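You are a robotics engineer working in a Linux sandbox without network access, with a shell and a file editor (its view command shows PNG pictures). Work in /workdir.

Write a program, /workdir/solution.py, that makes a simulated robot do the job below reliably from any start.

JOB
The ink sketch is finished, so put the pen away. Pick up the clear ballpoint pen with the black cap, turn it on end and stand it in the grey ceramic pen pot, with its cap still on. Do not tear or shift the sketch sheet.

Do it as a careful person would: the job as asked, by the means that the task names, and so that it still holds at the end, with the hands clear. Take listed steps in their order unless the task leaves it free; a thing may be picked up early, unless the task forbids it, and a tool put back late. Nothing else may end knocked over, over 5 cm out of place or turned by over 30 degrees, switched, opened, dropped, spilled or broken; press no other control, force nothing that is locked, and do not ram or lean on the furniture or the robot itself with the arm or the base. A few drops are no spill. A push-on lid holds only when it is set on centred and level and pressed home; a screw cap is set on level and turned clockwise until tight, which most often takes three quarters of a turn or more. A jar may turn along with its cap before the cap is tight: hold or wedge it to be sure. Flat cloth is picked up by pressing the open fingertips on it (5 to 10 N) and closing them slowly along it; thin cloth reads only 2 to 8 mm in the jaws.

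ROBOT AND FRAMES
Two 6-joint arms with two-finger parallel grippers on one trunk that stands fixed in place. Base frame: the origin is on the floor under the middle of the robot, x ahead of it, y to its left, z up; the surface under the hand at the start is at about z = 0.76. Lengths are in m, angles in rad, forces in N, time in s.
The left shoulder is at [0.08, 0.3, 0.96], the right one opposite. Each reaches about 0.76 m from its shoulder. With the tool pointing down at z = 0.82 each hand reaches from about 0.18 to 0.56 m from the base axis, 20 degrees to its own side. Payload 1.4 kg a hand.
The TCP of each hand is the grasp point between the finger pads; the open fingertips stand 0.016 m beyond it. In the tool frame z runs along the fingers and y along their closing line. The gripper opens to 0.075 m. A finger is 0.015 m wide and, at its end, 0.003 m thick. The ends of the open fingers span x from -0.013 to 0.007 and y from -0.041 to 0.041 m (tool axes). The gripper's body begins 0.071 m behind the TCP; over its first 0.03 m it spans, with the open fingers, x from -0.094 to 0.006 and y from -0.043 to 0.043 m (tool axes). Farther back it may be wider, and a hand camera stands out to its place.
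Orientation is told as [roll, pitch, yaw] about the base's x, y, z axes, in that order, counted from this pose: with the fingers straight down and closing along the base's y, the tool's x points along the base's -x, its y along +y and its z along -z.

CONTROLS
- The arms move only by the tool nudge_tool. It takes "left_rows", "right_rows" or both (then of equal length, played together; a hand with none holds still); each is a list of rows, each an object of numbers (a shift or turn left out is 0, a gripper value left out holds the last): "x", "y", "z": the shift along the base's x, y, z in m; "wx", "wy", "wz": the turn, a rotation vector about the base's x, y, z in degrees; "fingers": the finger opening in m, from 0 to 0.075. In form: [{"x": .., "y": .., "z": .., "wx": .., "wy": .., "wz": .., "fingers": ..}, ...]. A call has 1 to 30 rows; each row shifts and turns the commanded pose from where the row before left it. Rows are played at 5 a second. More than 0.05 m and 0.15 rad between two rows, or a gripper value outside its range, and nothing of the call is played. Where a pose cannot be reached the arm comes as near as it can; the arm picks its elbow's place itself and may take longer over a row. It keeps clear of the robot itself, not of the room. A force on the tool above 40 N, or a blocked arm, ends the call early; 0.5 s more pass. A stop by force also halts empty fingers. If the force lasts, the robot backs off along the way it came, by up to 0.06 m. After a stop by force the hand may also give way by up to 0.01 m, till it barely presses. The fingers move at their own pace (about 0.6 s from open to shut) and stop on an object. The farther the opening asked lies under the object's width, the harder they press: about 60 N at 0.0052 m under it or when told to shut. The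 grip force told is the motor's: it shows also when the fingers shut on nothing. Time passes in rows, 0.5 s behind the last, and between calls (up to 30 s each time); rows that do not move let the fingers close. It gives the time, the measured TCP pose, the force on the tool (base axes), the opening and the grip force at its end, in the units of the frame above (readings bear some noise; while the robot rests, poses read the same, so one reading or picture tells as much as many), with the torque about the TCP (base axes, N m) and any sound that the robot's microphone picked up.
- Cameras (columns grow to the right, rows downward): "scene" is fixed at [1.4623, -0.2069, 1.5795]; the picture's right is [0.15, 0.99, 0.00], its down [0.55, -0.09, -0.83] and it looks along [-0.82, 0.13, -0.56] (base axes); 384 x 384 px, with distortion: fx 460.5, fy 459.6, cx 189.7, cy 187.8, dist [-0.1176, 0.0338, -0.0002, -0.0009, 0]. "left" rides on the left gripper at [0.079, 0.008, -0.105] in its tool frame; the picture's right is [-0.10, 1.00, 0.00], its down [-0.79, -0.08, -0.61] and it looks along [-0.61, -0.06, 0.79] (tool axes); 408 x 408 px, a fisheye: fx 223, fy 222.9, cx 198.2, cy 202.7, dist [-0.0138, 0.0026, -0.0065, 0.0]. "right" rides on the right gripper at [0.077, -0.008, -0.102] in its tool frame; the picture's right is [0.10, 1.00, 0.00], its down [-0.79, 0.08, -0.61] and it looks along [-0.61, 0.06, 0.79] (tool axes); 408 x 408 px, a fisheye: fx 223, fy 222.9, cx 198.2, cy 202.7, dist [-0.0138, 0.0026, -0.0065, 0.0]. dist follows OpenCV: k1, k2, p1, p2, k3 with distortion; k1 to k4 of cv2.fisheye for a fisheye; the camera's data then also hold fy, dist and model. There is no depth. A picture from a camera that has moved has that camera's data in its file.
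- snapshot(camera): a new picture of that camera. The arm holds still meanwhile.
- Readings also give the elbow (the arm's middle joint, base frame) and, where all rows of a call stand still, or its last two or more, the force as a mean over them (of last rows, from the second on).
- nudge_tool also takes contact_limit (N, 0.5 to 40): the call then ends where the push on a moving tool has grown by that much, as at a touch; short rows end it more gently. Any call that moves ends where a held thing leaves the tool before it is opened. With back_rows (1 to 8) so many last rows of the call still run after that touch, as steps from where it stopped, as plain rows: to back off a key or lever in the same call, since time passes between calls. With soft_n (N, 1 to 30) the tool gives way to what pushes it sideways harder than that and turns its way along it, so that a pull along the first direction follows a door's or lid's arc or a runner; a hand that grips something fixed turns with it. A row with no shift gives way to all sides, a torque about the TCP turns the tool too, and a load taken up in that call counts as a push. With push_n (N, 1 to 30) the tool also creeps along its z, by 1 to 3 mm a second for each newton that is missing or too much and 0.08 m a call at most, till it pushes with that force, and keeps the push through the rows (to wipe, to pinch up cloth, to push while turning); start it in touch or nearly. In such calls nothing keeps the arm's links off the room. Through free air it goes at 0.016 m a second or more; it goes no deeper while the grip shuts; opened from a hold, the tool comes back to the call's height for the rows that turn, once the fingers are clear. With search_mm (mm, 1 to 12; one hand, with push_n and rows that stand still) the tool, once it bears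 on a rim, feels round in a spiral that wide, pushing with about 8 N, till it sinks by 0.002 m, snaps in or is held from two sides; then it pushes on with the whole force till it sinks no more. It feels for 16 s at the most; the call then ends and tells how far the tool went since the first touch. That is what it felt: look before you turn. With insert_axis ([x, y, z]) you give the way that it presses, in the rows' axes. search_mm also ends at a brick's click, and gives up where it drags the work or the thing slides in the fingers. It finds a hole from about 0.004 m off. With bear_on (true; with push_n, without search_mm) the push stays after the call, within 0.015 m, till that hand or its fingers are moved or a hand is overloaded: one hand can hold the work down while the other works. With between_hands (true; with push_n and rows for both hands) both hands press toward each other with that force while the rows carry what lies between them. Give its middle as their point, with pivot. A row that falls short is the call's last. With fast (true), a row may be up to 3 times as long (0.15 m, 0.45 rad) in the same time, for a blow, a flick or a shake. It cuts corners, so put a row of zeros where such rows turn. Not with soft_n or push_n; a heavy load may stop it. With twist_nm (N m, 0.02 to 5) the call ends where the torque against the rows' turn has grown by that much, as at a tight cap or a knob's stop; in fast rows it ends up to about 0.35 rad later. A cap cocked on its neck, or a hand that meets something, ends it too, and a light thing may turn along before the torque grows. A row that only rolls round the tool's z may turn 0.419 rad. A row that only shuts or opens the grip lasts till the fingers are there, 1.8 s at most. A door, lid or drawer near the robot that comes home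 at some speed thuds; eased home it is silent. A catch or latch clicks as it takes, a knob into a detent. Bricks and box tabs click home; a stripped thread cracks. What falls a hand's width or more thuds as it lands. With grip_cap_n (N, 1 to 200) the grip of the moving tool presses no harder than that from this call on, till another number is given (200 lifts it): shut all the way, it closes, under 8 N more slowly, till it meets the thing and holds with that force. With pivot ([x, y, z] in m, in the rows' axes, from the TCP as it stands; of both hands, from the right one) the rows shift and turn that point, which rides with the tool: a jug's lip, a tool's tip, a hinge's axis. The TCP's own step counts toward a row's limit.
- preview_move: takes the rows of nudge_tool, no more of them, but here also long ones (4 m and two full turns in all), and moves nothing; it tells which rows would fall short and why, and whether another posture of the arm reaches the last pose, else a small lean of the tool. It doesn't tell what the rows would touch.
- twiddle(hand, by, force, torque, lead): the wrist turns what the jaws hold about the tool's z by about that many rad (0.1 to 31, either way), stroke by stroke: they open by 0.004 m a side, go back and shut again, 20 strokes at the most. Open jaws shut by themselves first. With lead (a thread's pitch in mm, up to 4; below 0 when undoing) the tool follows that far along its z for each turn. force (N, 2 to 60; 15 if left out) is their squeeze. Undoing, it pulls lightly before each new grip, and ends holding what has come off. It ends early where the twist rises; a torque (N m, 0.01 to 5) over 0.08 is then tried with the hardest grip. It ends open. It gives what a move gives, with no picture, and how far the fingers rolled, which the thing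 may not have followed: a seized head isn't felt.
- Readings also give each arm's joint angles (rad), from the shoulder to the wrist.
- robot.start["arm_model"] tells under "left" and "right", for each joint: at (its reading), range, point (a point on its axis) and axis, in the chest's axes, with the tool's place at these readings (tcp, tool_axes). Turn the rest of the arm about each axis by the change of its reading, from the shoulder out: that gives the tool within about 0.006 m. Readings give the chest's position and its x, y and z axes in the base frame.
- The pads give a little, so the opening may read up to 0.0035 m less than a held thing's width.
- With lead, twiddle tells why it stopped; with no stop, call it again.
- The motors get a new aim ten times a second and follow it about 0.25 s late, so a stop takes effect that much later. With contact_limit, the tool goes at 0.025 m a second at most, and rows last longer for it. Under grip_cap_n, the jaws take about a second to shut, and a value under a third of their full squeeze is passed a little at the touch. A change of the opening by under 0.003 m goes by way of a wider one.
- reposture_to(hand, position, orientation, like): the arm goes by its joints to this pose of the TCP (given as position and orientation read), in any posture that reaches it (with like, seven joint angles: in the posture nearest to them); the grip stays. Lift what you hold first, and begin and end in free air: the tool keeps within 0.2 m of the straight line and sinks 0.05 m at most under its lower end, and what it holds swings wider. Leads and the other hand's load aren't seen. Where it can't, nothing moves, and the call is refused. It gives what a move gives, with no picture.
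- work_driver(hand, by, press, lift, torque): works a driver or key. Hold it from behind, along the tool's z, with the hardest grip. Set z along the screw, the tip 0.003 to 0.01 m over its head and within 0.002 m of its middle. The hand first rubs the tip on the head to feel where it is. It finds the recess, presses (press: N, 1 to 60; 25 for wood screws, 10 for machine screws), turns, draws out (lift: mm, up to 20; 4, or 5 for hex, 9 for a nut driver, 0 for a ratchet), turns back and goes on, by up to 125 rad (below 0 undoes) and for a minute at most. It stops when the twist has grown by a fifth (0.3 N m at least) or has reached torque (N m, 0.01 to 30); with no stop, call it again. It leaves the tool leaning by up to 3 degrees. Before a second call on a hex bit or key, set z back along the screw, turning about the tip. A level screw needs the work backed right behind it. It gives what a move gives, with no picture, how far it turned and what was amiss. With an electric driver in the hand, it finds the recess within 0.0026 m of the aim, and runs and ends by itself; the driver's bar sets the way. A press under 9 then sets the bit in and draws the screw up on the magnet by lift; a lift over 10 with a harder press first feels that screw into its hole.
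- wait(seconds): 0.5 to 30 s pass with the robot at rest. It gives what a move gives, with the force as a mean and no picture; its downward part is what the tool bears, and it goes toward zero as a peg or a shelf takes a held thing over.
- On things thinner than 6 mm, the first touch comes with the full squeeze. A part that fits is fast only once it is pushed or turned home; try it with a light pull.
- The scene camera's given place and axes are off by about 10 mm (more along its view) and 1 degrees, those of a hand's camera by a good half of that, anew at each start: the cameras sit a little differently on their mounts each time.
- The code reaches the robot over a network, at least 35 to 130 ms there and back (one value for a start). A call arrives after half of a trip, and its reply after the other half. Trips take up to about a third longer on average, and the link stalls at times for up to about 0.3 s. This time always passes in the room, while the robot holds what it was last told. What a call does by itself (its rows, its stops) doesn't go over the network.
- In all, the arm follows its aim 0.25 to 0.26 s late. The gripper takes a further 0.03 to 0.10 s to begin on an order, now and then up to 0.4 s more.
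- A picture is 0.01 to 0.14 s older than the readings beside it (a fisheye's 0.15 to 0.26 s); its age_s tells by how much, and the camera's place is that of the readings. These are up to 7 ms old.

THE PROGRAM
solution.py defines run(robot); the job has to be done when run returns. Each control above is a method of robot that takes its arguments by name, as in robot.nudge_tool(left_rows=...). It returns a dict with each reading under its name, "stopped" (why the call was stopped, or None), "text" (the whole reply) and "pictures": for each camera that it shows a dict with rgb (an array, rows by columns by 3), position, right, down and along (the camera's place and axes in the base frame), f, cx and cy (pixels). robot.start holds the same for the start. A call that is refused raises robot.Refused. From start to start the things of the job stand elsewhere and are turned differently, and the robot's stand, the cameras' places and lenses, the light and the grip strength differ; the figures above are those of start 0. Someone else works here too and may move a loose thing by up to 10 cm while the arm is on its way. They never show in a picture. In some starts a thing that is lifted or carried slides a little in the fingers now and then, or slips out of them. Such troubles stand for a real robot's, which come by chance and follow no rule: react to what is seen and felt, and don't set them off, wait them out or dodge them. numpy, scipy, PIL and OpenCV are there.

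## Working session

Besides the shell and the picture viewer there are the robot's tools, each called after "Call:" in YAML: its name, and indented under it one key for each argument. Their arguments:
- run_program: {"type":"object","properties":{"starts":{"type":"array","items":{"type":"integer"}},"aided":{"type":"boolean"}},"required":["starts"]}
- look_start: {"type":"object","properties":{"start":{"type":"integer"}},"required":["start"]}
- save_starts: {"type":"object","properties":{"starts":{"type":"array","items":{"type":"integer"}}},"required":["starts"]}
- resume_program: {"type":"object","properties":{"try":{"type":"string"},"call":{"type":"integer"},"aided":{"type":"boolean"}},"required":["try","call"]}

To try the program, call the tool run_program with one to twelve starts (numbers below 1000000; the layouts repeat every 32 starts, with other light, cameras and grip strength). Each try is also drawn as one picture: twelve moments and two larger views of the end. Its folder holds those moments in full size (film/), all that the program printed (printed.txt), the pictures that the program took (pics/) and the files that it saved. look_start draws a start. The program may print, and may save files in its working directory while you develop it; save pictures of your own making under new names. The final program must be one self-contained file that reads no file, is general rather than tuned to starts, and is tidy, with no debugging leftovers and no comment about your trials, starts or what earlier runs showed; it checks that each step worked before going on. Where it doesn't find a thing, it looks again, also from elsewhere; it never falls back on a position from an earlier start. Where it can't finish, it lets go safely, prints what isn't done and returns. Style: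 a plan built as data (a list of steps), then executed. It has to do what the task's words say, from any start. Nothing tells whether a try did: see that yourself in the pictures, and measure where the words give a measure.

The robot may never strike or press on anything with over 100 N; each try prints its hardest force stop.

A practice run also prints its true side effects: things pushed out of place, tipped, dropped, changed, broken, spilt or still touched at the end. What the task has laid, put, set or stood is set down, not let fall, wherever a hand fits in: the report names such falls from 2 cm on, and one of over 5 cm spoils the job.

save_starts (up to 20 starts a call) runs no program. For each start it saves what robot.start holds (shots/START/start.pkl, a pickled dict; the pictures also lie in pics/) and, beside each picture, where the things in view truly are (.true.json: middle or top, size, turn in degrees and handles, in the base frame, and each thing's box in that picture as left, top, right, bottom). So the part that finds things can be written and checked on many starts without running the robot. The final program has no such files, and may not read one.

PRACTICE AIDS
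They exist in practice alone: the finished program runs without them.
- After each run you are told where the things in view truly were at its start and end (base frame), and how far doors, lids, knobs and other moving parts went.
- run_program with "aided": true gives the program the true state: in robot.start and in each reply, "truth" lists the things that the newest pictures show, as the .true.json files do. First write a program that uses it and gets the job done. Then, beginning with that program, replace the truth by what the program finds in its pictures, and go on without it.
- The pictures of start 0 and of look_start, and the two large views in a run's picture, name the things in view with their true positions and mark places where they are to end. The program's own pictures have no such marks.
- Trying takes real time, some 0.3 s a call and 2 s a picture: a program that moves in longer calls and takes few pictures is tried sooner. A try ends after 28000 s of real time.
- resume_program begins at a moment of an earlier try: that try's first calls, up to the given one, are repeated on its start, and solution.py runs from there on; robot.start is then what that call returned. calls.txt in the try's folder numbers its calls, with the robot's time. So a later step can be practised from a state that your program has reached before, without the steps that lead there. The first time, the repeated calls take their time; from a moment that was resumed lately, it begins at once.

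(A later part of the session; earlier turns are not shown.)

Call:
run_program:
  starts: [568960,568713,561031,577868,641925,576483,645787,550454,549681,632304,669914]

```text
start 568960: the program ran to its end; ended at 202 s after 154 calls; force stops 0; side effects: none; picture: runs/046_start568960/film.png
truly, at the start (base frame, m): ballpoint pen middle [0.512, 0.141, 0.765], turned -51.0 degrees; pen pot middle [0.665, -0.274, 0.805], turned 172.0 degrees; model stand middle [0.519, 0.639, 0.43], turned 0.0 degrees; curtain ring middle [0.405, 0.435, 0.839], slid to 0.0 (shut 0.0, open -0.15); curtain ring middle [0.345, 0.435, 0.839], slid to -0.0 (shut 0.0, open -0.094); curtain ring middle [0.485, 0.435, 0.839], slid to 0.0 (shut 0.0, open -0.226); curtain ring middle [0.303, 0.435, 0.839], slid to -0.0 (shut 0.0, open -0.056); pen cap middle [0.484, 0.207, 0.766], turned -50.0 degrees; block magnet middle [0.46, 0.19, 0.763], turned 3.0 degrees; curtain ring middle [0.26, 0.435, 0.839], slid to -0.0 (shut 0.0, open -0.017); wing nut middle [0.333, -0.12, 0.816], turned 0.0 degrees; washer middle [0.333, -0.12, 0.804], turned 0.0 degrees; washer middle [0.333, -0.12, 0.802], turned 0.0 degrees; hex lock nut middle [0.333, -0.12, 0.797], turned 0.0 degrees; block magnet middle [0.464, -0.137, 0.763], turned 24.0 degrees; curtain ring middle [0.646, 0.435, 0.839], slid to 0.0 (shut 0.0, open -0.379)
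truly, at the end (base frame, m): ballpoint pen middle [0.647, -0.29, 0.836], turned -180.0 degrees; pen pot middle [0.665, -0.274, 0.805], turned 172.0 degrees; model stand middle [0.519, 0.639, 0.43], turned 0.0 degrees; curtain ring middle [0.485, 0.435, 0.839], slid to 0.0 (shut 0.0, open -0.226); wing nut middle [0.333, -0.12, 0.816], turned 0.0 degrees; block magnet middle [0.46, 0.189, 0.763], turned 3.0 degrees; curtain ring middle [0.568, 0.435, 0.839], slid to 0.0 (shut 0.0, open -0.305); pen cap middle [0.637, -0.3, 0.906], turned -180.0 degrees; pebble middle [0.495, 0.665, 0.917], turned 40.0 degrees; model turntable middle [0.45, 0.699, 0.901], turned to 0.0 degrees (shut 0.0, open 90.0); block magnet middle [0.458, 0.031, 0.763], turned 76.0 degrees
truly, parts that move: curtain ring slides from 0 (shut) to -150 (open) mm: 0 at the start, 0 to 0 on the way, 0 at the end; curtain ring slides from 0 (shut) to -94 (open) mm: -0 at the start, -0 to -0 on the way, -0 at the end; curtain ring slides from 0 (shut) to -226 (open) mm: 0 at the start, 0 to 0 on the way, 0 at the end; curtain ring slides from 0 (shut) to -56 (open) mm: -0 at the start, -0 to -0 on the way, -0 at the end; curtain ring slides from 0 (shut) to -17 (open) mm: -0 at the start, -0 to -0 on the way, -0 at the end; curtain ring slides from 0 (shut) to -379 (open) mm: 0 at the start, 0 to 0 on the way, 0 at the end; pen drawer slides from 0 (shut) to 300 (open) mm: 0 at the start, 0 to 0 on the way, 0 at the end; curtain ring slides from 0 (shut) to -305 (open) mm: 0 at the start, 0 to 0 on the way, 0 at the end
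pick: left hand
lay: left hand
pick: right hand
stand: right hand
confirm: right hand
park: right hand
the pen stands in the pot

start 568713: the program ran to its end; ended at 228 s after 165 calls; force stops 0; side effects: none; picture: runs/046_start568713/film.png
truly, at the start (base frame, m): ballpoint pen middle [0.512, 0.091, 0.765], turned -51.0 degrees; pen pot middle [0.482, -0.375, 0.805], turned 1.0 degrees; model stand middle [0.519, 0.589, 0.43], turned 0.0 degrees; curtain ring middle [0.405, 0.385, 0.839], slid to 0.0 (shut 0.0, open -0.15); curtain ring middle [0.345, 0.385, 0.839], slid to -0.0 (shut 0.0, open -0.094); curtain ring middle [0.485, 0.385, 0.839], slid to 0.0 (shut 0.0, open -0.226); curtain ring middle [0.303, 0.385, 0.839], slid to -0.0 (shut 0.0, open -0.056); wing nut middle [0.333, -0.17, 0.816], turned 0.0 degrees; washer middle [0.333, -0.17, 0.804], turned 0.0 degrees; curtain ring middle [0.26, 0.385, 0.839], slid to -0.0 (shut 0.0, open -0.017); washer middle [0.333, -0.17, 0.802], turned 0.0 degrees; hex lock nut middle [0.333, -0.17, 0.797], turned 0.0 degrees; block magnet middle [0.464, -0.187, 0.763], turned 24.0 degrees; curtain ring middle [0.568, 0.385, 0.839], slid to 0.0 (shut 0.0, open -0.305); pen cap middle [0.484, 0.157, 0.766], turned -50.0 degrees; block magnet middle [0.46, 0.14, 0.763], turned 3.0 degrees
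truly, at the end (base frame, m): ballpoint pen middle [0.491, -0.382, 0.826], turned 98.0 degrees; pen pot middle [0.482, -0.375, 0.805], turned 1.0 degrees; model stand middle [0.519, 0.589, 0.43], turned 0.0 degrees; curtain ring middle [0.303, 0.385, 0.839], slid to -0.0 (shut 0.0, open -0.056); curtain ring middle [0.345, 0.385, 0.839], slid to -0.0 (shut 0.0, open -0.094); curtain ring middle [0.26, 0.385, 0.839], slid to -0.0 (shut 0.0, open -0.017); curtain ring middle [0.405, 0.385, 0.839], slid to 0.0 (shut 0.0, open -0.15); curtain ring middle [0.485, 0.385, 0.839], slid to 0.0 (shut 0.0, open -0.226); pen cap middle [0.514, -0.411, 0.887], turned 98.0 degrees; wing nut middle [0.333, -0.17, 0.816], turned 0.0 degrees; curtain ring middle [0.568, 0.385, 0.839], slid to 0.0 (shut 0.0, open -0.305); block magnet middle [0.46, 0.14, 0.763], turned 3.0 degrees; model turntable middle [0.45, 0.649, 0.901], turned to 0.0 degrees (shut 0.0, open 90.0); block magnet middle [0.458, -0.019, 0.763], turned 76.0 degrees; plaster wedge middle [0.714, 0.502, 0.897], turned 15.0 degrees; bud vase middle [0.66, 0.59, 0.935], turned 0.0 degrees
truly, parts that move: curtain ring slides from 0 (shut) to -150 (open) mm: 0 at the start, 0 to 0 on the way, 0 at the end; curtain ring slides from 0 (shut) to -94 (open) mm: -0 at the start, -0 to -0 on the way, -0 at the end; curtain ring slides from 0 (shut) to -226 (open) mm: 0 at the start, 0 to 0 on the way, 0 at the end; curtain ring slides from 0 (shut) to -56 (open) mm: -0 at the start, -0 to -0 on the way, -0 at the end; curtain ring slides from 0 (shut) to -17 (open) mm: -0 at the start, -0 to -0 on the way, -0 at the end; curtain ring slides from 0 (shut) to -305 (open) mm: 0 at the start, 0 to 0 on the way, 0 at the end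; model turntable turns from 0 (shut) to 90 (open) degrees: 0 at the start, 0 to 0 on the way, 0 at the end; curtain ring slides from 0 (shut) to -379 (open) mm: 0 at the start, 0 to 0 on the way, 0 at the end
pick: left hand
lay: left hand
pick: right hand
stand: right hand
confirm: right hand
park: right hand
the pen stands in the pot

start 561031: the program ran to its end; ended at 208 s after 161 calls; force stops 0; side effects: none; picture: runs/046_start561031/film.png
truly, at the start (base frame, m): ballpoint pen middle [0.512, 0.141, 0.765], turned -51.0 degrees; pen pot middle [0.475, -0.31, 0.805], turned 47.0 degrees; model stand middle [0.519, 0.639, 0.43], turned 0.0 degrees; curtain ring middle [0.405, 0.435, 0.839], slid to 0.0 (shut 0.0, open -0.15); curtain ring middle [0.345, 0.435, 0.839], slid to -0.0 (shut 0.0, open -0.094); curtain ring middle [0.485, 0.435, 0.839], slid to 0.0 (shut 0.0, open -0.226); curtain ring middle [0.303, 0.435, 0.839], slid to -0.0 (shut 0.0, open -0.056); pen cap middle [0.484, 0.207, 0.766], turned -50.0 degrees; block magnet middle [0.46, 0.19, 0.763], turned 3.0 degrees; curtain ring middle [0.26, 0.435, 0.839], slid to -0.0 (shut 0.0, open -0.017); wing nut middle [0.333, -0.12, 0.816], turned 0.0 degrees; washer middle [0.333, -0.12, 0.804], turned 0.0 degrees; washer middle [0.333, -0.12, 0.802], turned 0.0 degrees; hex lock nut middle [0.333, -0.12, 0.797], turned 0.0 degrees; block magnet middle [0.464, -0.137, 0.763], turned 24.0 degrees; curtain ring middle [0.568, 0.435, 0.839], slid to 0.0 (shut 0.0, open -0.305)
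truly, at the end (base frame, m): ballpoint pen middle [0.464, -0.31, 0.826], turned 152.0 degrees; pen pot middle [0.475, -0.31, 0.805], turned 46.0 degrees; model stand middle [0.519, 0.639, 0.43], turned 0.0 degrees; pen cap middle [0.426, -0.304, 0.887], turned 152.0 degrees; curtain ring middle [0.405, 0.435, 0.839], slid to 0.0 (shut 0.0, open -0.15); curtain ring middle [0.485, 0.435, 0.839], slid to 0.0 (shut 0.0, open -0.226); wing nut middle [0.333, -0.12, 0.816], turned 0.0 degrees; washer middle [0.333, -0.12, 0.804], turned 0.0 degrees; block magnet middle [0.464, -0.137, 0.763], turned 24.0 degrees; block magnet middle [0.458, 0.031, 0.763], turned 76.0 degrees
truly, parts that move: curtain ring slides from 0 (shut) to -150 (open) mm: 0 at the start, 0 to 0 on the way, 0 at the end; curtain ring slides from 0 (shut) to -94 (open) mm: -0 at the start, -0 to -0 on the way, -0 at the end; curtain ring slides from 0 (shut) to -226 (open) mm: 0 at the start, 0 to 0 on the way, 0 at the end; curtain ring slides from 0 (shut) to -56 (open) mm: -0 at the start, -0 to -0 on the way, -0 at the end; curtain ring slides from 0 (shut) to -17 (open) mm: -0 at the start, -0 to -0 on the way, -0 at the end; curtain ring slides from 0 (shut) to -305 (open) mm: 0 at the start, 0 to 0 on the way, 0 at the end; model turntable turns from 0 (shut) to 90 (open) degrees: 0 at the start, 0 to 0 on the way, 0 at the end; curtain ring slides from 0 (shut) to -379 (open) mm: 0 at the start, 0 to 0 on the way, 0 at the end
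pick: left hand
lay: left hand
pick: right hand
stand: right hand
confirm: right hand
park: right hand
the pen stands in the pot

start 577868: the program ran to its end; ended at 220 s after 169 calls; force stops 0; side effects: none; picture: runs/046_start577868/film.png
truly, at the start (base frame, m): ballpoint pen middle [0.462, 0.141, 0.765], turned -51.0 degrees; pen pot middle [0.51, -0.233, 0.805], turned 53.0 degrees; model stand middle [0.469, 0.639, 0.43], turned 0.0 degrees; curtain ring middle [0.435, 0.435, 0.839], slid to 0.0 (shut 0.0, open -0.226); curtain ring middle [0.355, 0.435, 0.839], slid to 0.0 (shut 0.0, open -0.15); pen cap middle [0.434, 0.207, 0.766], turned -50.0 degrees; block magnet middle [0.41, 0.19, 0.763], turned 3.0 degrees; curtain ring middle [0.295, 0.435, 0.839], slid to -0.0 (shut 0.0, open -0.094); block magnet middle [0.414, -0.137, 0.763], turned 24.0 degrees; wing nut middle [0.283, -0.12, 0.816], turned 0.0 degrees; washer middle [0.283, -0.12, 0.804], turned 0.0 degrees; washer middle [0.283, -0.12, 0.802], turned 0.0 degrees; hex lock nut middle [0.283, -0.12, 0.797], turned 0.0 degrees; push pin middle [0.645, 0.197, 0.773], turned 0.0 degrees; block magnet middle [0.407, 0.031, 0.763], turned 76.0 degrees; curtain ring middle [0.66, 0.435, 0.839], slid to 0.0 (shut 0.0, open -0.439)
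truly, at the end (base frame, m): ballpoint pen middle [0.516, -0.224, 0.826], turned 154.0 degrees; pen pot middle [0.51, -0.233, 0.805], turned 53.0 degrees; model stand middle [0.469, 0.639, 0.43], turned 0.0 degrees; curtain ring middle [0.435, 0.435, 0.839], slid to 0.0 (shut 0.0, open -0.226); curtain ring middle [0.518, 0.435, 0.839], slid to 0.0 (shut 0.0, open -0.305); wing nut middle [0.283, -0.12, 0.816], turned 0.0 degrees; pen cap middle [0.538, -0.193, 0.886], turned 154.0 degrees; washer middle [0.283, -0.12, 0.804], turned 0.0 degrees; hex lock nut middle [0.283, -0.12, 0.797], turned 0.0 degrees; block magnet middle [0.41, 0.189, 0.763], turned 3.0 degrees; pebble middle [0.445, 0.665, 0.917], turned 40.0 degrees; model turntable middle [0.4, 0.699, 0.901], turned to 0.0 degrees (shut 0.0, open 90.0); block magnet middle [0.408, 0.031, 0.763], turned 76.0 degrees; plaster wedge middle [0.664, 0.552, 0.897], turned 15.0 degrees; plaster cube middle [0.37, 0.735, 0.937], turned 25.0 degrees; bud vase middle [0.61, 0.64, 0.935], turned 0.0 degrees
truly, parts that move: curtain ring slides from 0 (shut) to -226 (open) mm: 0 at the start, 0 to 0 on the way, 0 at the end; curtain ring slides from 0 (shut) to -150 (open) mm: 0 at the start, 0 to 0 on the way, 0 at the end; curtain ring slides from 0 (shut) to -94 (open) mm: -0 at the start, -0 to -0 on the way, -0 at the end; curtain ring slides from 0 (shut) to -439 (open) mm: 0 at the start, 0 to 0 on the way, 0 at the end; model turntable turns from 0 (shut) to 90 (open) degrees: 0 at the start, 0 to 0 on the way, 0 at the end; curtain ring slides from 0 (shut) to -305 (open) mm: 0 at the start, 0 to 0 on the way, 0 at the end; curtain ring slides from 0 (shut) to -379 (open) mm: 0 at the start, 0 to 0 on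 the way, 0 at the end; curtain ring slides from 0 (shut) to -56 (open) mm: -0 at the start, -0 to -0 on the way, -0 at the end
pick: left hand
lay: left hand
pick: right hand
stand: right hand
confirm: right hand
park: right hand
the pen stands in the pot

start 641925: the program ran to its end; ended at 231 s after 176 calls; force stops 0; side effects: none; picture: runs/046_start641925/film.png
truly, at the start (base frame, m): ballpoint pen middle [0.263, 0.391, 0.765], turned -6.0 degrees; pen pot middle [0.548, 0.016, 0.805], turned 26.0 degrees; model stand middle [-0.085, 0.748, 0.43], turned 45.0 degrees; sketch sheet middle [0.389, 0.354, 0.76], its own corners [[0.432, 0.149, 0.76], [0.601, 0.318, 0.76], [0.354, 0.566, 0.76], [0.177, 0.389, 0.76]], 100% lying open; block magnet middle [0.301, 0.275, 0.763], turned 121.0 degrees; block magnet middle [0.425, 0.16, 0.763], turned 69.0 degrees; push pin middle [0.595, 0.319, 0.773], turned 45.0 degrees; wing nut middle [0.32, 0.08, 0.816], turned 45.0 degrees; washer middle [0.32, 0.08, 0.804], turned 45.0 degrees; washer middle [0.32, 0.08, 0.802], turned 45.0 degrees; hex lock nut middle [0.32, 0.08, 0.797], turned 45.0 degrees; pen cap middle [0.196, 0.418, 0.766], turned -5.0 degrees; push pin middle [0.352, 0.56, 0.773], turned 45.0 degrees; push pin middle [0.574, 0.547, 0.769], turned -65.0 degrees; pin dish middle [0.573, 0.559, 0.767], turned 45.0 degrees; eraser middle [0.675, 0.463, 0.766], turned 115.0 degrees
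truly, at the end (base frame, m): ballpoint pen middle [0.54, 0.025, 0.826], turned 131.0 degrees; pen pot middle [0.548, 0.017, 0.805], turned 25.0 degrees; model stand middle [-0.085, 0.748, 0.43], turned 45.0 degrees; block magnet middle [0.301, 0.275, 0.763], turned 121.0 degrees; sketch sheet middle [0.389, 0.354, 0.76], its own corners [[0.432, 0.149, 0.76], [0.601, 0.318, 0.76], [0.354, 0.566, 0.76], [0.177, 0.389, 0.76]], 100% lying open; wing nut middle [0.32, 0.08, 0.816], turned 45.0 degrees; washer middle [0.32, 0.08, 0.804], turned 45.0 degrees; washer middle [0.32, 0.08, 0.802], turned 45.0 degrees; hex lock nut middle [0.32, 0.08, 0.797], turned 45.0 degrees; pen cap middle [0.51, 0.048, 0.887], turned 131.0 degrees; pin dish middle [0.573, 0.559, 0.767], turned 45.0 degrees; desk lamp arm middle [0.451, 0.729, 1.133], turned to 0.0 degrees (shut 0.0, open 120.0)
truly, parts that move: desk lamp switch turns from -22 (shut) to 22 (open) degrees: -22 at the start, -22 to -22 on the way, -22 at the end; curtain ring slides from 0 (shut) to -226 (open) mm: 0 at the start, 0 to 0 on the way, -0 at the end; curtain ring slides from 0 (shut) to -305 (open) mm: 0 at the start, 0 to 0 on the way, 0 at the end; desk lamp arm turns from 0 (shut) to 120 (open) degrees: 0 at the start, 0 to 0 on the way, 0 at the end
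pick: left hand
setback: the pen does not lie as planned
pick: left hand
lay: left hand
pick: left hand
stand: left hand
confirm: left hand
park: left hand
the pen stands in the pot

start 576483: the program ran to its end; ended at 212 s after 162 calls; force stops 0; side effects: none; picture: runs/046_start576483/film.png
truly, at the start (base frame, m): ballpoint pen middle [0.562, 0.091, 0.765], turned -51.0 degrees; pen pot middle [0.526, -0.393, 0.805], turned 177.0 degrees; model stand middle [0.569, 0.589, 0.43], turned 0.0 degrees; curtain ring middle [0.395, 0.385, 0.839], slid to -0.0 (shut 0.0, open -0.094); curtain ring middle [0.353, 0.385, 0.839], slid to -0.0 (shut 0.0, open -0.056); curtain ring middle [0.31, 0.385, 0.839], slid to -0.0 (shut 0.0, open -0.017); wing nut middle [0.383, -0.17, 0.816], turned 0.0 degrees; washer middle [0.383, -0.17, 0.804], turned 0.0 degrees; washer middle [0.383, -0.17, 0.802], turned 0.0 degrees; hex lock nut middle [0.383, -0.17, 0.797], turned 0.0 degrees; block magnet middle [0.514, -0.187, 0.763], turned 24.0 degrees; pen cap middle [0.534, 0.157, 0.766], turned -50.0 degrees; block magnet middle [0.51, 0.14, 0.763], turned 3.0 degrees; curtain ring middle [0.618, 0.385, 0.839], slid to 0.0 (shut 0.0, open -0.305); curtain ring middle [0.696, 0.385, 0.839], slid to 0.0 (shut 0.0, open -0.379); block magnet middle [0.507, -0.019, 0.763], turned 76.0 degrees
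truly, at the end (base frame, m): ballpoint pen middle [0.53, -0.404, 0.826], turned -158.0 degrees; pen pot middle [0.526, -0.393, 0.805], turned 177.0 degrees; model stand middle [0.569, 0.589, 0.43], turned 0.0 degrees; curtain ring middle [0.353, 0.385, 0.839], slid to -0.0 (shut 0.0, open -0.056); curtain ring middle [0.395, 0.385, 0.839], slid to -0.0 (shut 0.0, open -0.094); curtain ring middle [0.455, 0.385, 0.839], slid to 0.0 (shut 0.0, open -0.15); wing nut middle [0.383, -0.17, 0.816], turned 0.0 degrees; hex lock nut middle [0.383, -0.17, 0.797], turned 0.0 degrees; curtain ring middle [0.535, 0.385, 0.839], slid to 0.0 (shut 0.0, open -0.226); pen cap middle [0.557, -0.431, 0.887], turned -158.0 degrees; block magnet middle [0.51, 0.139, 0.763], turned 3.0 degrees; pebble middle [0.545, 0.615, 0.917], turned 40.0 degrees; model turntable middle [0.5, 0.649, 0.901], turned to 0.0 degrees (shut 0.0, open 90.0); plaster cube middle [0.47, 0.685, 0.937], turned 25.0 degrees; block magnet middle [0.508, -0.019, 0.763], turned 76.0 degrees
truly, parts that move: curtain ring slides from 0 (shut) to -94 (open) mm: -0 at the start, -0 to -0 on the way, -0 at the end; curtain ring slides from 0 (shut) to -56 (open) mm: -0 at the start, -0 to -0 on the way, -0 at the end; curtain ring slides from 0 (shut) to -17 (open) mm: -0 at the start, -0 to -0 on the way, -0 at the end; curtain ring slides from 0 (shut) to -305 (open) mm: 0 at the start, 0 to 0 on the way, 0 at the end; curtain ring slides from 0 (shut) to -379 (open) mm: 0 at the start, 0 to 0 on the way, 0 at the end; model turntable turns from 0 (shut) to 90 (open) degrees: 0 at the start, 0 to 0 on the way, 0 at the end; curtain ring slides from 0 (shut) to -150 (open) mm: 0 at the start, 0 to 0 on the way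, 0 at the end; curtain ring slides from 0 (shut) to -226 (open) mm: 0 at the start, 0 to 0 on the way, 0 at the end
pick: left hand
lay: left hand
pick: right hand
stand: right hand
confirm: right hand
park: right hand
the pen stands in the pot

start 645787: the program ran to its end; ended at 210 s after 164 calls; force stops 0; side effects: none; picture: runs/046_start645787/film.png
truly, at the start (base frame, m): ballpoint pen middle [0.512, 0.141, 0.765], turned -51.0 degrees; pen pot middle [0.397, -0.249, 0.805], turned -91.0 degrees; model stand middle [0.519, 0.639, 0.43], turned 0.0 degrees; curtain ring middle [0.405, 0.435, 0.839], slid to 0.0 (shut 0.0, open -0.15); curtain ring middle [0.345, 0.435, 0.839], slid to -0.0 (shut 0.0, open -0.094); curtain ring middle [0.485, 0.435, 0.839], slid to 0.0 (shut 0.0, open -0.226); curtain ring middle [0.303, 0.435, 0.839], slid to -0.0 (shut 0.0, open -0.056); pen cap middle [0.484, 0.207, 0.766], turned -50.0 degrees; block magnet middle [0.46, 0.19, 0.763], turned 3.0 degrees; curtain ring middle [0.26, 0.435, 0.839], slid to -0.0 (shut 0.0, open -0.017); wing nut middle [0.333, -0.12, 0.816], turned 0.0 degrees; washer middle [0.333, -0.12, 0.804], turned 0.0 degrees; washer middle [0.333, -0.12, 0.802], turned 0.0 degrees; hex lock nut middle [0.333, -0.12, 0.797], turned 0.0 degrees; block magnet middle [0.464, -0.137, 0.763], turned 24.0 degrees; curtain ring middle [0.568, 0.435, 0.839], slid to 0.0 (shut 0.0, open -0.305)
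truly, at the end (base frame, m): ballpoint pen middle [0.396, -0.26, 0.826], turned 126.0 degrees; pen pot middle [0.397, -0.249, 0.805], turned -91.0 degrees; model stand middle [0.519, 0.639, 0.43], turned 0.0 degrees; pen cap middle [0.395, -0.298, 0.886], turned 126.0 degrees; curtain ring middle [0.345, 0.435, 0.839], slid to -0.0 (shut 0.0, open -0.094); curtain ring middle [0.405, 0.435, 0.839], slid to 0.0 (shut 0.0, open -0.15); curtain ring middle [0.485, 0.435, 0.839], slid to 0.0 (shut 0.0, open -0.226); wing nut middle [0.333, -0.12, 0.816], turned 0.0 degrees; washer middle [0.333, -0.12, 0.804], turned 0.0 degrees; washer middle [0.333, -0.12, 0.802], turned 0.0 degrees; hex lock nut middle [0.333, -0.12, 0.797], turned 0.0 degrees; block magnet middle [0.46, 0.189, 0.763], turned 3.0 degrees; block magnet middle [0.464, -0.137, 0.763], turned 24.0 degrees; pebble middle [0.495, 0.665, 0.917], turned 40.0 degrees; model turntable middle [0.45, 0.699, 0.901], turned to 0.0 degrees (shut 0.0, open 90.0)
truly, parts that move: curtain ring slides from 0 (shut) to -150 (open) mm: 0 at the start, 0 to 0 on the way, 0 at the end; curtain ring slides from 0 (shut) to -94 (open) mm: -0 at the start, -0 to -0 on the way, -0 at the end; curtain ring slides from 0 (shut) to -226 (open) mm: 0 at the start, 0 to 0 on the way, 0 at the end; curtain ring slides from 0 (shut) to -56 (open) mm: -0 at the start, -0 to -0 on the way, -0 at the end; curtain ring slides from 0 (shut) to -17 (open) mm: -0 at the start, -0 to -0 on the way, -0 at the end; curtain ring slides from 0 (shut) to -305 (open) mm: 0 at the start, 0 to 0 on the way, 0 at the end; model turntable turns from 0 (shut) to 90 (open) degrees: 0 at the start, 0 to 0 on the way, 0 at the end; curtain ring slides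 from 0 (shut) to -379 (open) mm: 0 at the start, 0 to 0 on the way, 0 at the end
pick: left hand
lay: left hand
pick: left hand
stand: left hand
confirm: left hand
park: left hand
the pen stands in the pot

start 550454: the program ran to its end; ended at 219 s after 171 calls; force stops 0; side effects: none; picture: runs/046_start550454/film.png
truly, at the start (base frame, m): ballpoint pen middle [0.512, 0.141, 0.765], turned -51.0 degrees; pen pot middle [0.482, -0.286, 0.805], turned -19.0 degrees; model stand middle [0.519, 0.639, 0.43], turned 0.0 degrees; curtain ring middle [0.405, 0.435, 0.839], slid to 0.0 (shut 0.0, open -0.15); curtain ring middle [0.345, 0.435, 0.839], slid to -0.0 (shut 0.0, open -0.094); curtain ring middle [0.485, 0.435, 0.839], slid to 0.0 (shut 0.0, open -0.226); curtain ring middle [0.303, 0.435, 0.839], slid to -0.0 (shut 0.0, open -0.056); pen cap middle [0.484, 0.207, 0.766], turned -50.0 degrees; block magnet middle [0.46, 0.19, 0.763], turned 3.0 degrees; curtain ring middle [0.26, 0.435, 0.839], slid to -0.0 (shut 0.0, open -0.017); wing nut middle [0.333, -0.12, 0.816], turned 0.0 degrees; washer middle [0.333, -0.12, 0.804], turned 0.0 degrees; washer middle [0.333, -0.12, 0.802], turned 0.0 degrees; hex lock nut middle [0.333, -0.12, 0.797], turned 0.0 degrees; block magnet middle [0.464, -0.137, 0.763], turned 24.0 degrees; curtain ring middle [0.646, 0.435, 0.839], slid to 0.0 (shut 0.0, open -0.379)
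truly, at the end (base frame, m): ballpoint pen middle [0.471, -0.285, 0.826], turned -132.0 degrees; pen pot middle [0.482, -0.286, 0.805], turned -19.0 degrees; model stand middle [0.519, 0.639, 0.43], turned 0.0 degrees; pen cap middle [0.434, -0.29, 0.887], turned -132.0 degrees; curtain ring middle [0.485, 0.435, 0.839], slid to 0.0 (shut 0.0, open -0.226); wing nut middle [0.333, -0.12, 0.816], turned 0.0 degrees; hex lock nut middle [0.333, -0.12, 0.797], turned 0.0 degrees; block magnet middle [0.46, 0.189, 0.763], turned 3.0 degrees; curtain ring middle [0.568, 0.435, 0.839], slid to 0.0 (shut 0.0, open -0.305); block magnet middle [0.464, -0.137, 0.763], turned 24.0 degrees; block magnet middle [0.458, 0.031, 0.763], turned 76.0 degrees
truly, parts that move: curtain ring slides from 0 (shut) to -150 (open) mm: 0 at the start, 0 to 0 on the way, 0 at the end; curtain ring slides from 0 (shut) to -94 (open) mm: -0 at the start, -0 to -0 on the way, -0 at the end; curtain ring slides from 0 (shut) to -226 (open) mm: 0 at the start, 0 to 0 on the way, 0 at the end; curtain ring slides from 0 (shut) to -56 (open) mm: -0 at the start, -0 to -0 on the way, -0 at the end; curtain ring slides from 0 (shut) to -17 (open) mm: -0 at the start, -0 to -0 on the way, -0 at the end; curtain ring slides from 0 (shut) to -379 (open) mm: 0 at the start, 0 to 0 on the way, 0 at the end; curtain ring slides from 0 (shut) to -305 (open) mm: 0 at the start, 0 to 0 on the way, 0 at the end; model turntable turns from 0 (shut) to 90 (open) degrees: 0 at the start, 0 to 0 on the way, 0 at the end
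pick: left hand
lay: left hand
pick: right hand
stand: right hand
confirm: right hand
park: right hand
the pen stands in the pot

start 549681: the program ran to its end; ended at 220 s after 166 calls; force stops 0; side effects: none; picture: runs/046_start549681/film.png
truly, at the start (base frame, m): ballpoint pen middle [0.512, 0.141, 0.765], turned -51.0 degrees; pen pot middle [0.512, -0.227, 0.805], turned -136.0 degrees; model stand middle [0.519, 0.639, 0.43], turned 0.0 degrees; curtain ring middle [0.405, 0.435, 0.839], slid to 0.0 (shut 0.0, open -0.15); curtain ring middle [0.345, 0.435, 0.839], slid to -0.0 (shut 0.0, open -0.094); curtain ring middle [0.485, 0.435, 0.839], slid to 0.0 (shut 0.0, open -0.226); curtain ring middle [0.303, 0.435, 0.839], slid to -0.0 (shut 0.0, open -0.056); pen cap middle [0.484, 0.207, 0.766], turned -50.0 degrees; block magnet middle [0.46, 0.19, 0.763], turned 3.0 degrees; curtain ring middle [0.26, 0.435, 0.839], slid to -0.0 (shut 0.0, open -0.017); wing nut middle [0.333, -0.12, 0.816], turned 0.0 degrees; washer middle [0.333, -0.12, 0.804], turned 0.0 degrees; washer middle [0.333, -0.12, 0.802], turned 0.0 degrees; hex lock nut middle [0.333, -0.12, 0.797], turned 0.0 degrees; block magnet middle [0.464, -0.137, 0.763], turned 24.0 degrees; curtain ring middle [0.568, 0.435, 0.839], slid to 0.0 (shut 0.0, open -0.305)
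truly, at the end (base frame, m): ballpoint pen middle [0.523, -0.225, 0.826], turned -156.0 degrees; pen pot middle [0.512, -0.227, 0.805], turned -136.0 degrees; model stand middle [0.519, 0.639, 0.43], turned 0.0 degrees; curtain ring middle [0.405, 0.435, 0.839], slid to 0.0 (shut 0.0, open -0.15); curtain ring middle [0.485, 0.435, 0.839], slid to 0.0 (shut 0.0, open -0.226); wing nut middle [0.333, -0.12, 0.816], turned 0.0 degrees; pen cap middle [0.558, -0.209, 0.887], turned -156.0 degrees; block magnet middle [0.46, 0.19, 0.763], turned 3.0 degrees; pebble middle [0.495, 0.665, 0.917], turned 40.0 degrees; model turntable middle [0.45, 0.699, 0.901], turned to 0.0 degrees (shut 0.0, open 90.0); block magnet middle [0.458, 0.031, 0.763], turned 76.0 degrees; curtain ring middle [0.71, 0.435, 0.839], slid to 0.0 (shut 0.0, open -0.439)
truly, parts that move: curtain ring slides from 0 (shut) to -150 (open) mm: 0 at the start, 0 to 0 on the way, 0 at the end; curtain ring slides from 0 (shut) to -94 (open) mm: -0 at the start, -0 to -0 on the way, -0 at the end; curtain ring slides from 0 (shut) to -226 (open) mm: 0 at the start, 0 to 0 on the way, 0 at the end; curtain ring slides from 0 (shut) to -56 (open) mm: -0 at the start, -0 to -0 on the way, -0 at the end; curtain ring slides from 0 (shut) to -17 (open) mm: -0 at the start, -0 to -0 on the way, -0 at the end; curtain ring slides from 0 (shut) to -305 (open) mm: 0 at the start, 0 to 0 on the way, 0 at the end; model turntable turns from 0 (shut) to 90 (open) degrees: 0 at the start, 0 to 0 on the way, 0 at the end; curtain ring slides from 0 (shut) to -439 (open) mm: 0 at the start, 0 to 0 on the way, 0 at the end
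pick: left hand
lay: left hand
pick: right hand
stand: right hand
confirm: right hand
park: right hand
the pen stands in the pot

start 632304: the program ran to its end; ended at 222 s after 164 calls; force stops 0; side effects: none; picture: runs/046_start632304/film.png
truly, at the start (base frame, m): ballpoint pen middle [0.462, 0.141, 0.765], turned -51.0 degrees; pen pot middle [0.574, -0.237, 0.805], turned -110.0 degrees; model stand middle [0.469, 0.639, 0.43], turned 0.0 degrees; curtain ring middle [0.435, 0.435, 0.839], slid to 0.0 (shut 0.0, open -0.226); curtain ring middle [0.355, 0.435, 0.839], slid to 0.0 (shut 0.0, open -0.15); pen cap middle [0.434, 0.207, 0.766], turned -50.0 degrees; block magnet middle [0.41, 0.19, 0.763], turned 3.0 degrees; curtain ring middle [0.295, 0.435, 0.839], slid to -0.0 (shut 0.0, open -0.094); curtain ring middle [0.253, 0.435, 0.839], slid to -0.0 (shut 0.0, open -0.056); block magnet middle [0.414, -0.137, 0.763], turned 24.0 degrees; wing nut middle [0.283, -0.12, 0.816], turned 0.0 degrees; washer middle [0.283, -0.12, 0.804], turned 0.0 degrees; washer middle [0.283, -0.12, 0.802], turned 0.0 degrees; hex lock nut middle [0.283, -0.12, 0.797], turned 0.0 degrees; curtain ring middle [0.596, 0.435, 0.839], slid to 0.0 (shut 0.0, open -0.379); push pin middle [0.645, 0.197, 0.773], turned 0.0 degrees
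truly, at the end (base frame, m): ballpoint pen middle [0.563, -0.236, 0.826], turned 133.0 degrees; pen pot middle [0.574, -0.237, 0.805], turned -109.0 degrees; model stand middle [0.469, 0.639, 0.43], turned 0.0 degrees; curtain ring middle [0.435, 0.435, 0.839], slid to 0.0 (shut 0.0, open -0.226); pen cap middle [0.525, -0.232, 0.886], turned 133.0 degrees; curtain ring middle [0.518, 0.435, 0.839], slid to 0.0 (shut 0.0, open -0.305); wing nut middle [0.283, -0.12, 0.816], turned 0.0 degrees; block magnet middle [0.41, 0.189, 0.763], turned 3.0 degrees; washer middle [0.283, -0.12, 0.804], turned 0.0 degrees; washer middle [0.283, -0.12, 0.802], turned 0.0 degrees; hex lock nut middle [0.283, -0.12, 0.797], turned 0.0 degrees; block magnet middle [0.414, -0.137, 0.763], turned 24.0 degrees; block magnet middle [0.408, 0.031, 0.763], turned 76.0 degrees; plaster wedge middle [0.664, 0.552, 0.897], turned 15.0 degrees; push pin middle [0.645, 0.197, 0.773], turned 0.0 degrees; bud vase middle [0.61, 0.64, 0.935], turned 0.0 degrees
truly, parts that move: curtain ring slides from 0 (shut) to -226 (open) mm: 0 at the start, 0 to 0 on the way, 0 at the end; curtain ring slides from 0 (shut) to -150 (open) mm: 0 at the start, 0 to 0 on the way, 0 at the end; curtain ring slides from 0 (shut) to -94 (open) mm: -0 at the start, -0 to -0 on the way, -0 at the end; curtain ring slides from 0 (shut) to -56 (open) mm: -0 at the start, -0 to -0 on the way, -0 at the end; curtain ring slides from 0 (shut) to -379 (open) mm: 0 at the start, 0 to 0 on the way, 0 at the end; model turntable turns from 0 (shut) to 90 (open) degrees: 0 at the start, 0 to 0 on the way, 0 at the end; curtain ring slides from 0 (shut) to -305 (open) mm: 0 at the start, 0 to 0 on the way, 0 at the end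; curtain ring slides from 0 (shut) to -439 (open) mm: 0 at the start, 0 to 0 on the way, 0 at the end
pick: left hand
lay: left hand
pick: right hand
stand: right hand
confirm: right hand
park: right hand
the pen stands in the pot

start 669914: the program ran to its end; ended at 227 s after 163 calls; force stops 0; side effects: none; picture: runs/046_start669914/film.png
truly, at the start (base frame, m): ballpoint pen middle [0.512, 0.141, 0.765], turned -51.0 degrees; pen pot middle [0.637, -0.229, 0.805], turned -159.0 degrees; model stand middle [0.519, 0.639, 0.43], turned 0.0 degrees; curtain ring middle [0.405, 0.435, 0.839], slid to 0.0 (shut 0.0, open -0.15); curtain ring middle [0.345, 0.435, 0.839], slid to -0.0 (shut 0.0, open -0.094); curtain ring middle [0.485, 0.435, 0.839], slid to 0.0 (shut 0.0, open -0.226); curtain ring middle [0.303, 0.435, 0.839], slid to -0.0 (shut 0.0, open -0.056); pen cap middle [0.484, 0.207, 0.766], turned -50.0 degrees; block magnet middle [0.46, 0.19, 0.763], turned 3.0 degrees; curtain ring middle [0.26, 0.435, 0.839], slid to -0.0 (shut 0.0, open -0.017); wing nut middle [0.333, -0.12, 0.816], turned 0.0 degrees; washer middle [0.333, -0.12, 0.804], turned 0.0 degrees; washer middle [0.333, -0.12, 0.802], turned 0.0 degrees; hex lock nut middle [0.333, -0.12, 0.797], turned 0.0 degrees; block magnet middle [0.464, -0.137, 0.763], turned 24.0 degrees; curtain ring middle [0.646, 0.435, 0.839], slid to 0.0 (shut 0.0, open -0.379)
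truly, at the end (base frame, m): ballpoint pen middle [0.627, -0.234, 0.826], turned 100.0 degrees; pen pot middle [0.637, -0.229, 0.805], turned -159.0 degrees; model stand middle [0.519, 0.639, 0.43], turned 0.0 degrees; curtain ring middle [0.303, 0.435, 0.839], slid to -0.0 (shut 0.0, open -0.056); curtain ring middle [0.345, 0.435, 0.839], slid to -0.0 (shut 0.0, open -0.094); curtain ring middle [0.405, 0.435, 0.839], slid to 0.0 (shut 0.0, open -0.15); curtain ring middle [0.485, 0.435, 0.839], slid to 0.0 (shut 0.0, open -0.226); wing nut middle [0.333, -0.12, 0.816], turned 0.0 degrees; hex lock nut middle [0.333, -0.12, 0.797], turned 0.0 degrees; pen cap middle [0.589, -0.243, 0.886], turned 100.0 degrees; block magnet middle [0.46, 0.189, 0.763], turned 3.0 degrees; curtain ring middle [0.568, 0.435, 0.839], slid to 0.0 (shut 0.0, open -0.305); block magnet middle [0.464, -0.137, 0.763], turned 24.0 degrees; model turntable middle [0.45, 0.699, 0.901], turned to 0.0 degrees (shut 0.0, open 90.0); block magnet middle [0.458, 0.031, 0.763], turned 76.0 degrees
truly, parts that move: curtain ring slides from 0 (shut) to -150 (open) mm: 0 at the start, 0 to 0 on the way, 0 at the end; curtain ring slides from 0 (shut) to -94 (open) mm: -0 at the start, -0 to -0 on the way, -0 at the end; curtain ring slides from 0 (shut) to -226 (open) mm: 0 at the start, 0 to 0 on the way, 0 at the end; curtain ring slides from 0 (shut) to -56 (open) mm: -0 at the start, -0 to -0 on the way, -0 at the end; curtain ring slides from 0 (shut) to -17 (open) mm: -0 at the start, -0 to -0 on the way, -0 at the end; curtain ring slides from 0 (shut) to -379 (open) mm: 0 at the start, 0 to 0 on the way, 0 at the end; curtain ring slides from 0 (shut) to -305 (open) mm: 0 at the start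, 0 to 0 on the way, 0 at the end; model turntable turns from 0 (shut) to 90 (open) degrees: 0 at the start, 0 to 0 on the way, 0 at the end
pick: left hand
lay: left hand
pick: right hand
stand: right hand
confirm: right hand
park: right hand
the pen stands in the pot
```

View /workdir/runs/046_start568960/film.png

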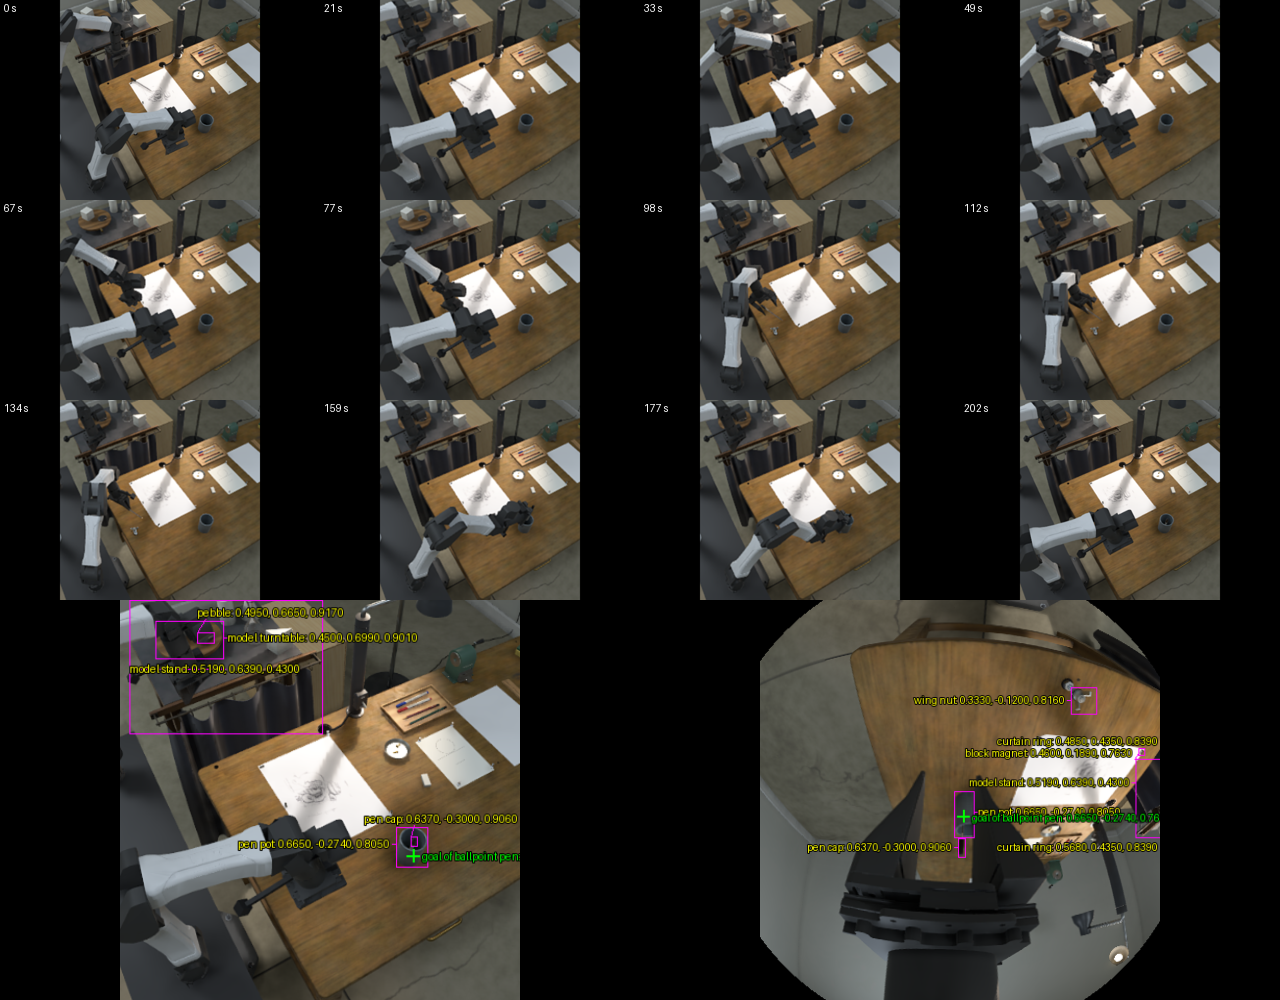

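```bash
cd /workdir && python3 - <<'E'
import glob, cv2, numpy as np
for run in ('045','046'):
    tiles=[]
    for d in sorted(glob.glob(f'runs/{run}_start*')):
        a=cv2.imread(sorted(glob.glob(d+'/film/00_*'))[0])[:,120:520]; b=cv2.imread(sorted(glob.glob(d+'/film/11_*'))[0])[:,120:520]
        diff=np.clip(cv2.absdiff(a,b).astype(int)*3,0,255).astype(np.uint8)
        t=np.hstack([b,diff]); cv2.putText(t,d[-6:],(5,20),0,0.7,(0,255,255),2)
        tiles.append(t)
    tiles.append(np.zeros_like(tiles[0]))
    im=np.vstack([np.hstack(tiles[3*k:3*k+3]) for k in range(4)])
    im=cv2.resize(im,None,fx=0.8,fy=0.8,interpolation=cv2.INTER_AREA)
    cv2.imwrite(f'/tmp/sheet{run}.png',im); print(im.shape)
E
cmp solution.py /tmp/solution_044.py && cmp solution.py runs/046_start568960/solution.py && echo same
grep -il -E "thud|click|crack|left the tool|leaves the tool" runs/04[456]_start*/calls.txt; head -5 runs/046_start568960/calls.txt | cut -c1-200
```

```text
(1280, 1920, 3)
(1280, 1920, 3)
same
1 2.6 s nudge_tool
2 5.3 s nudge_tool
3 5.3 s snapshot
4 9.7 s nudge_tool
5 9.7 s snapshot
```

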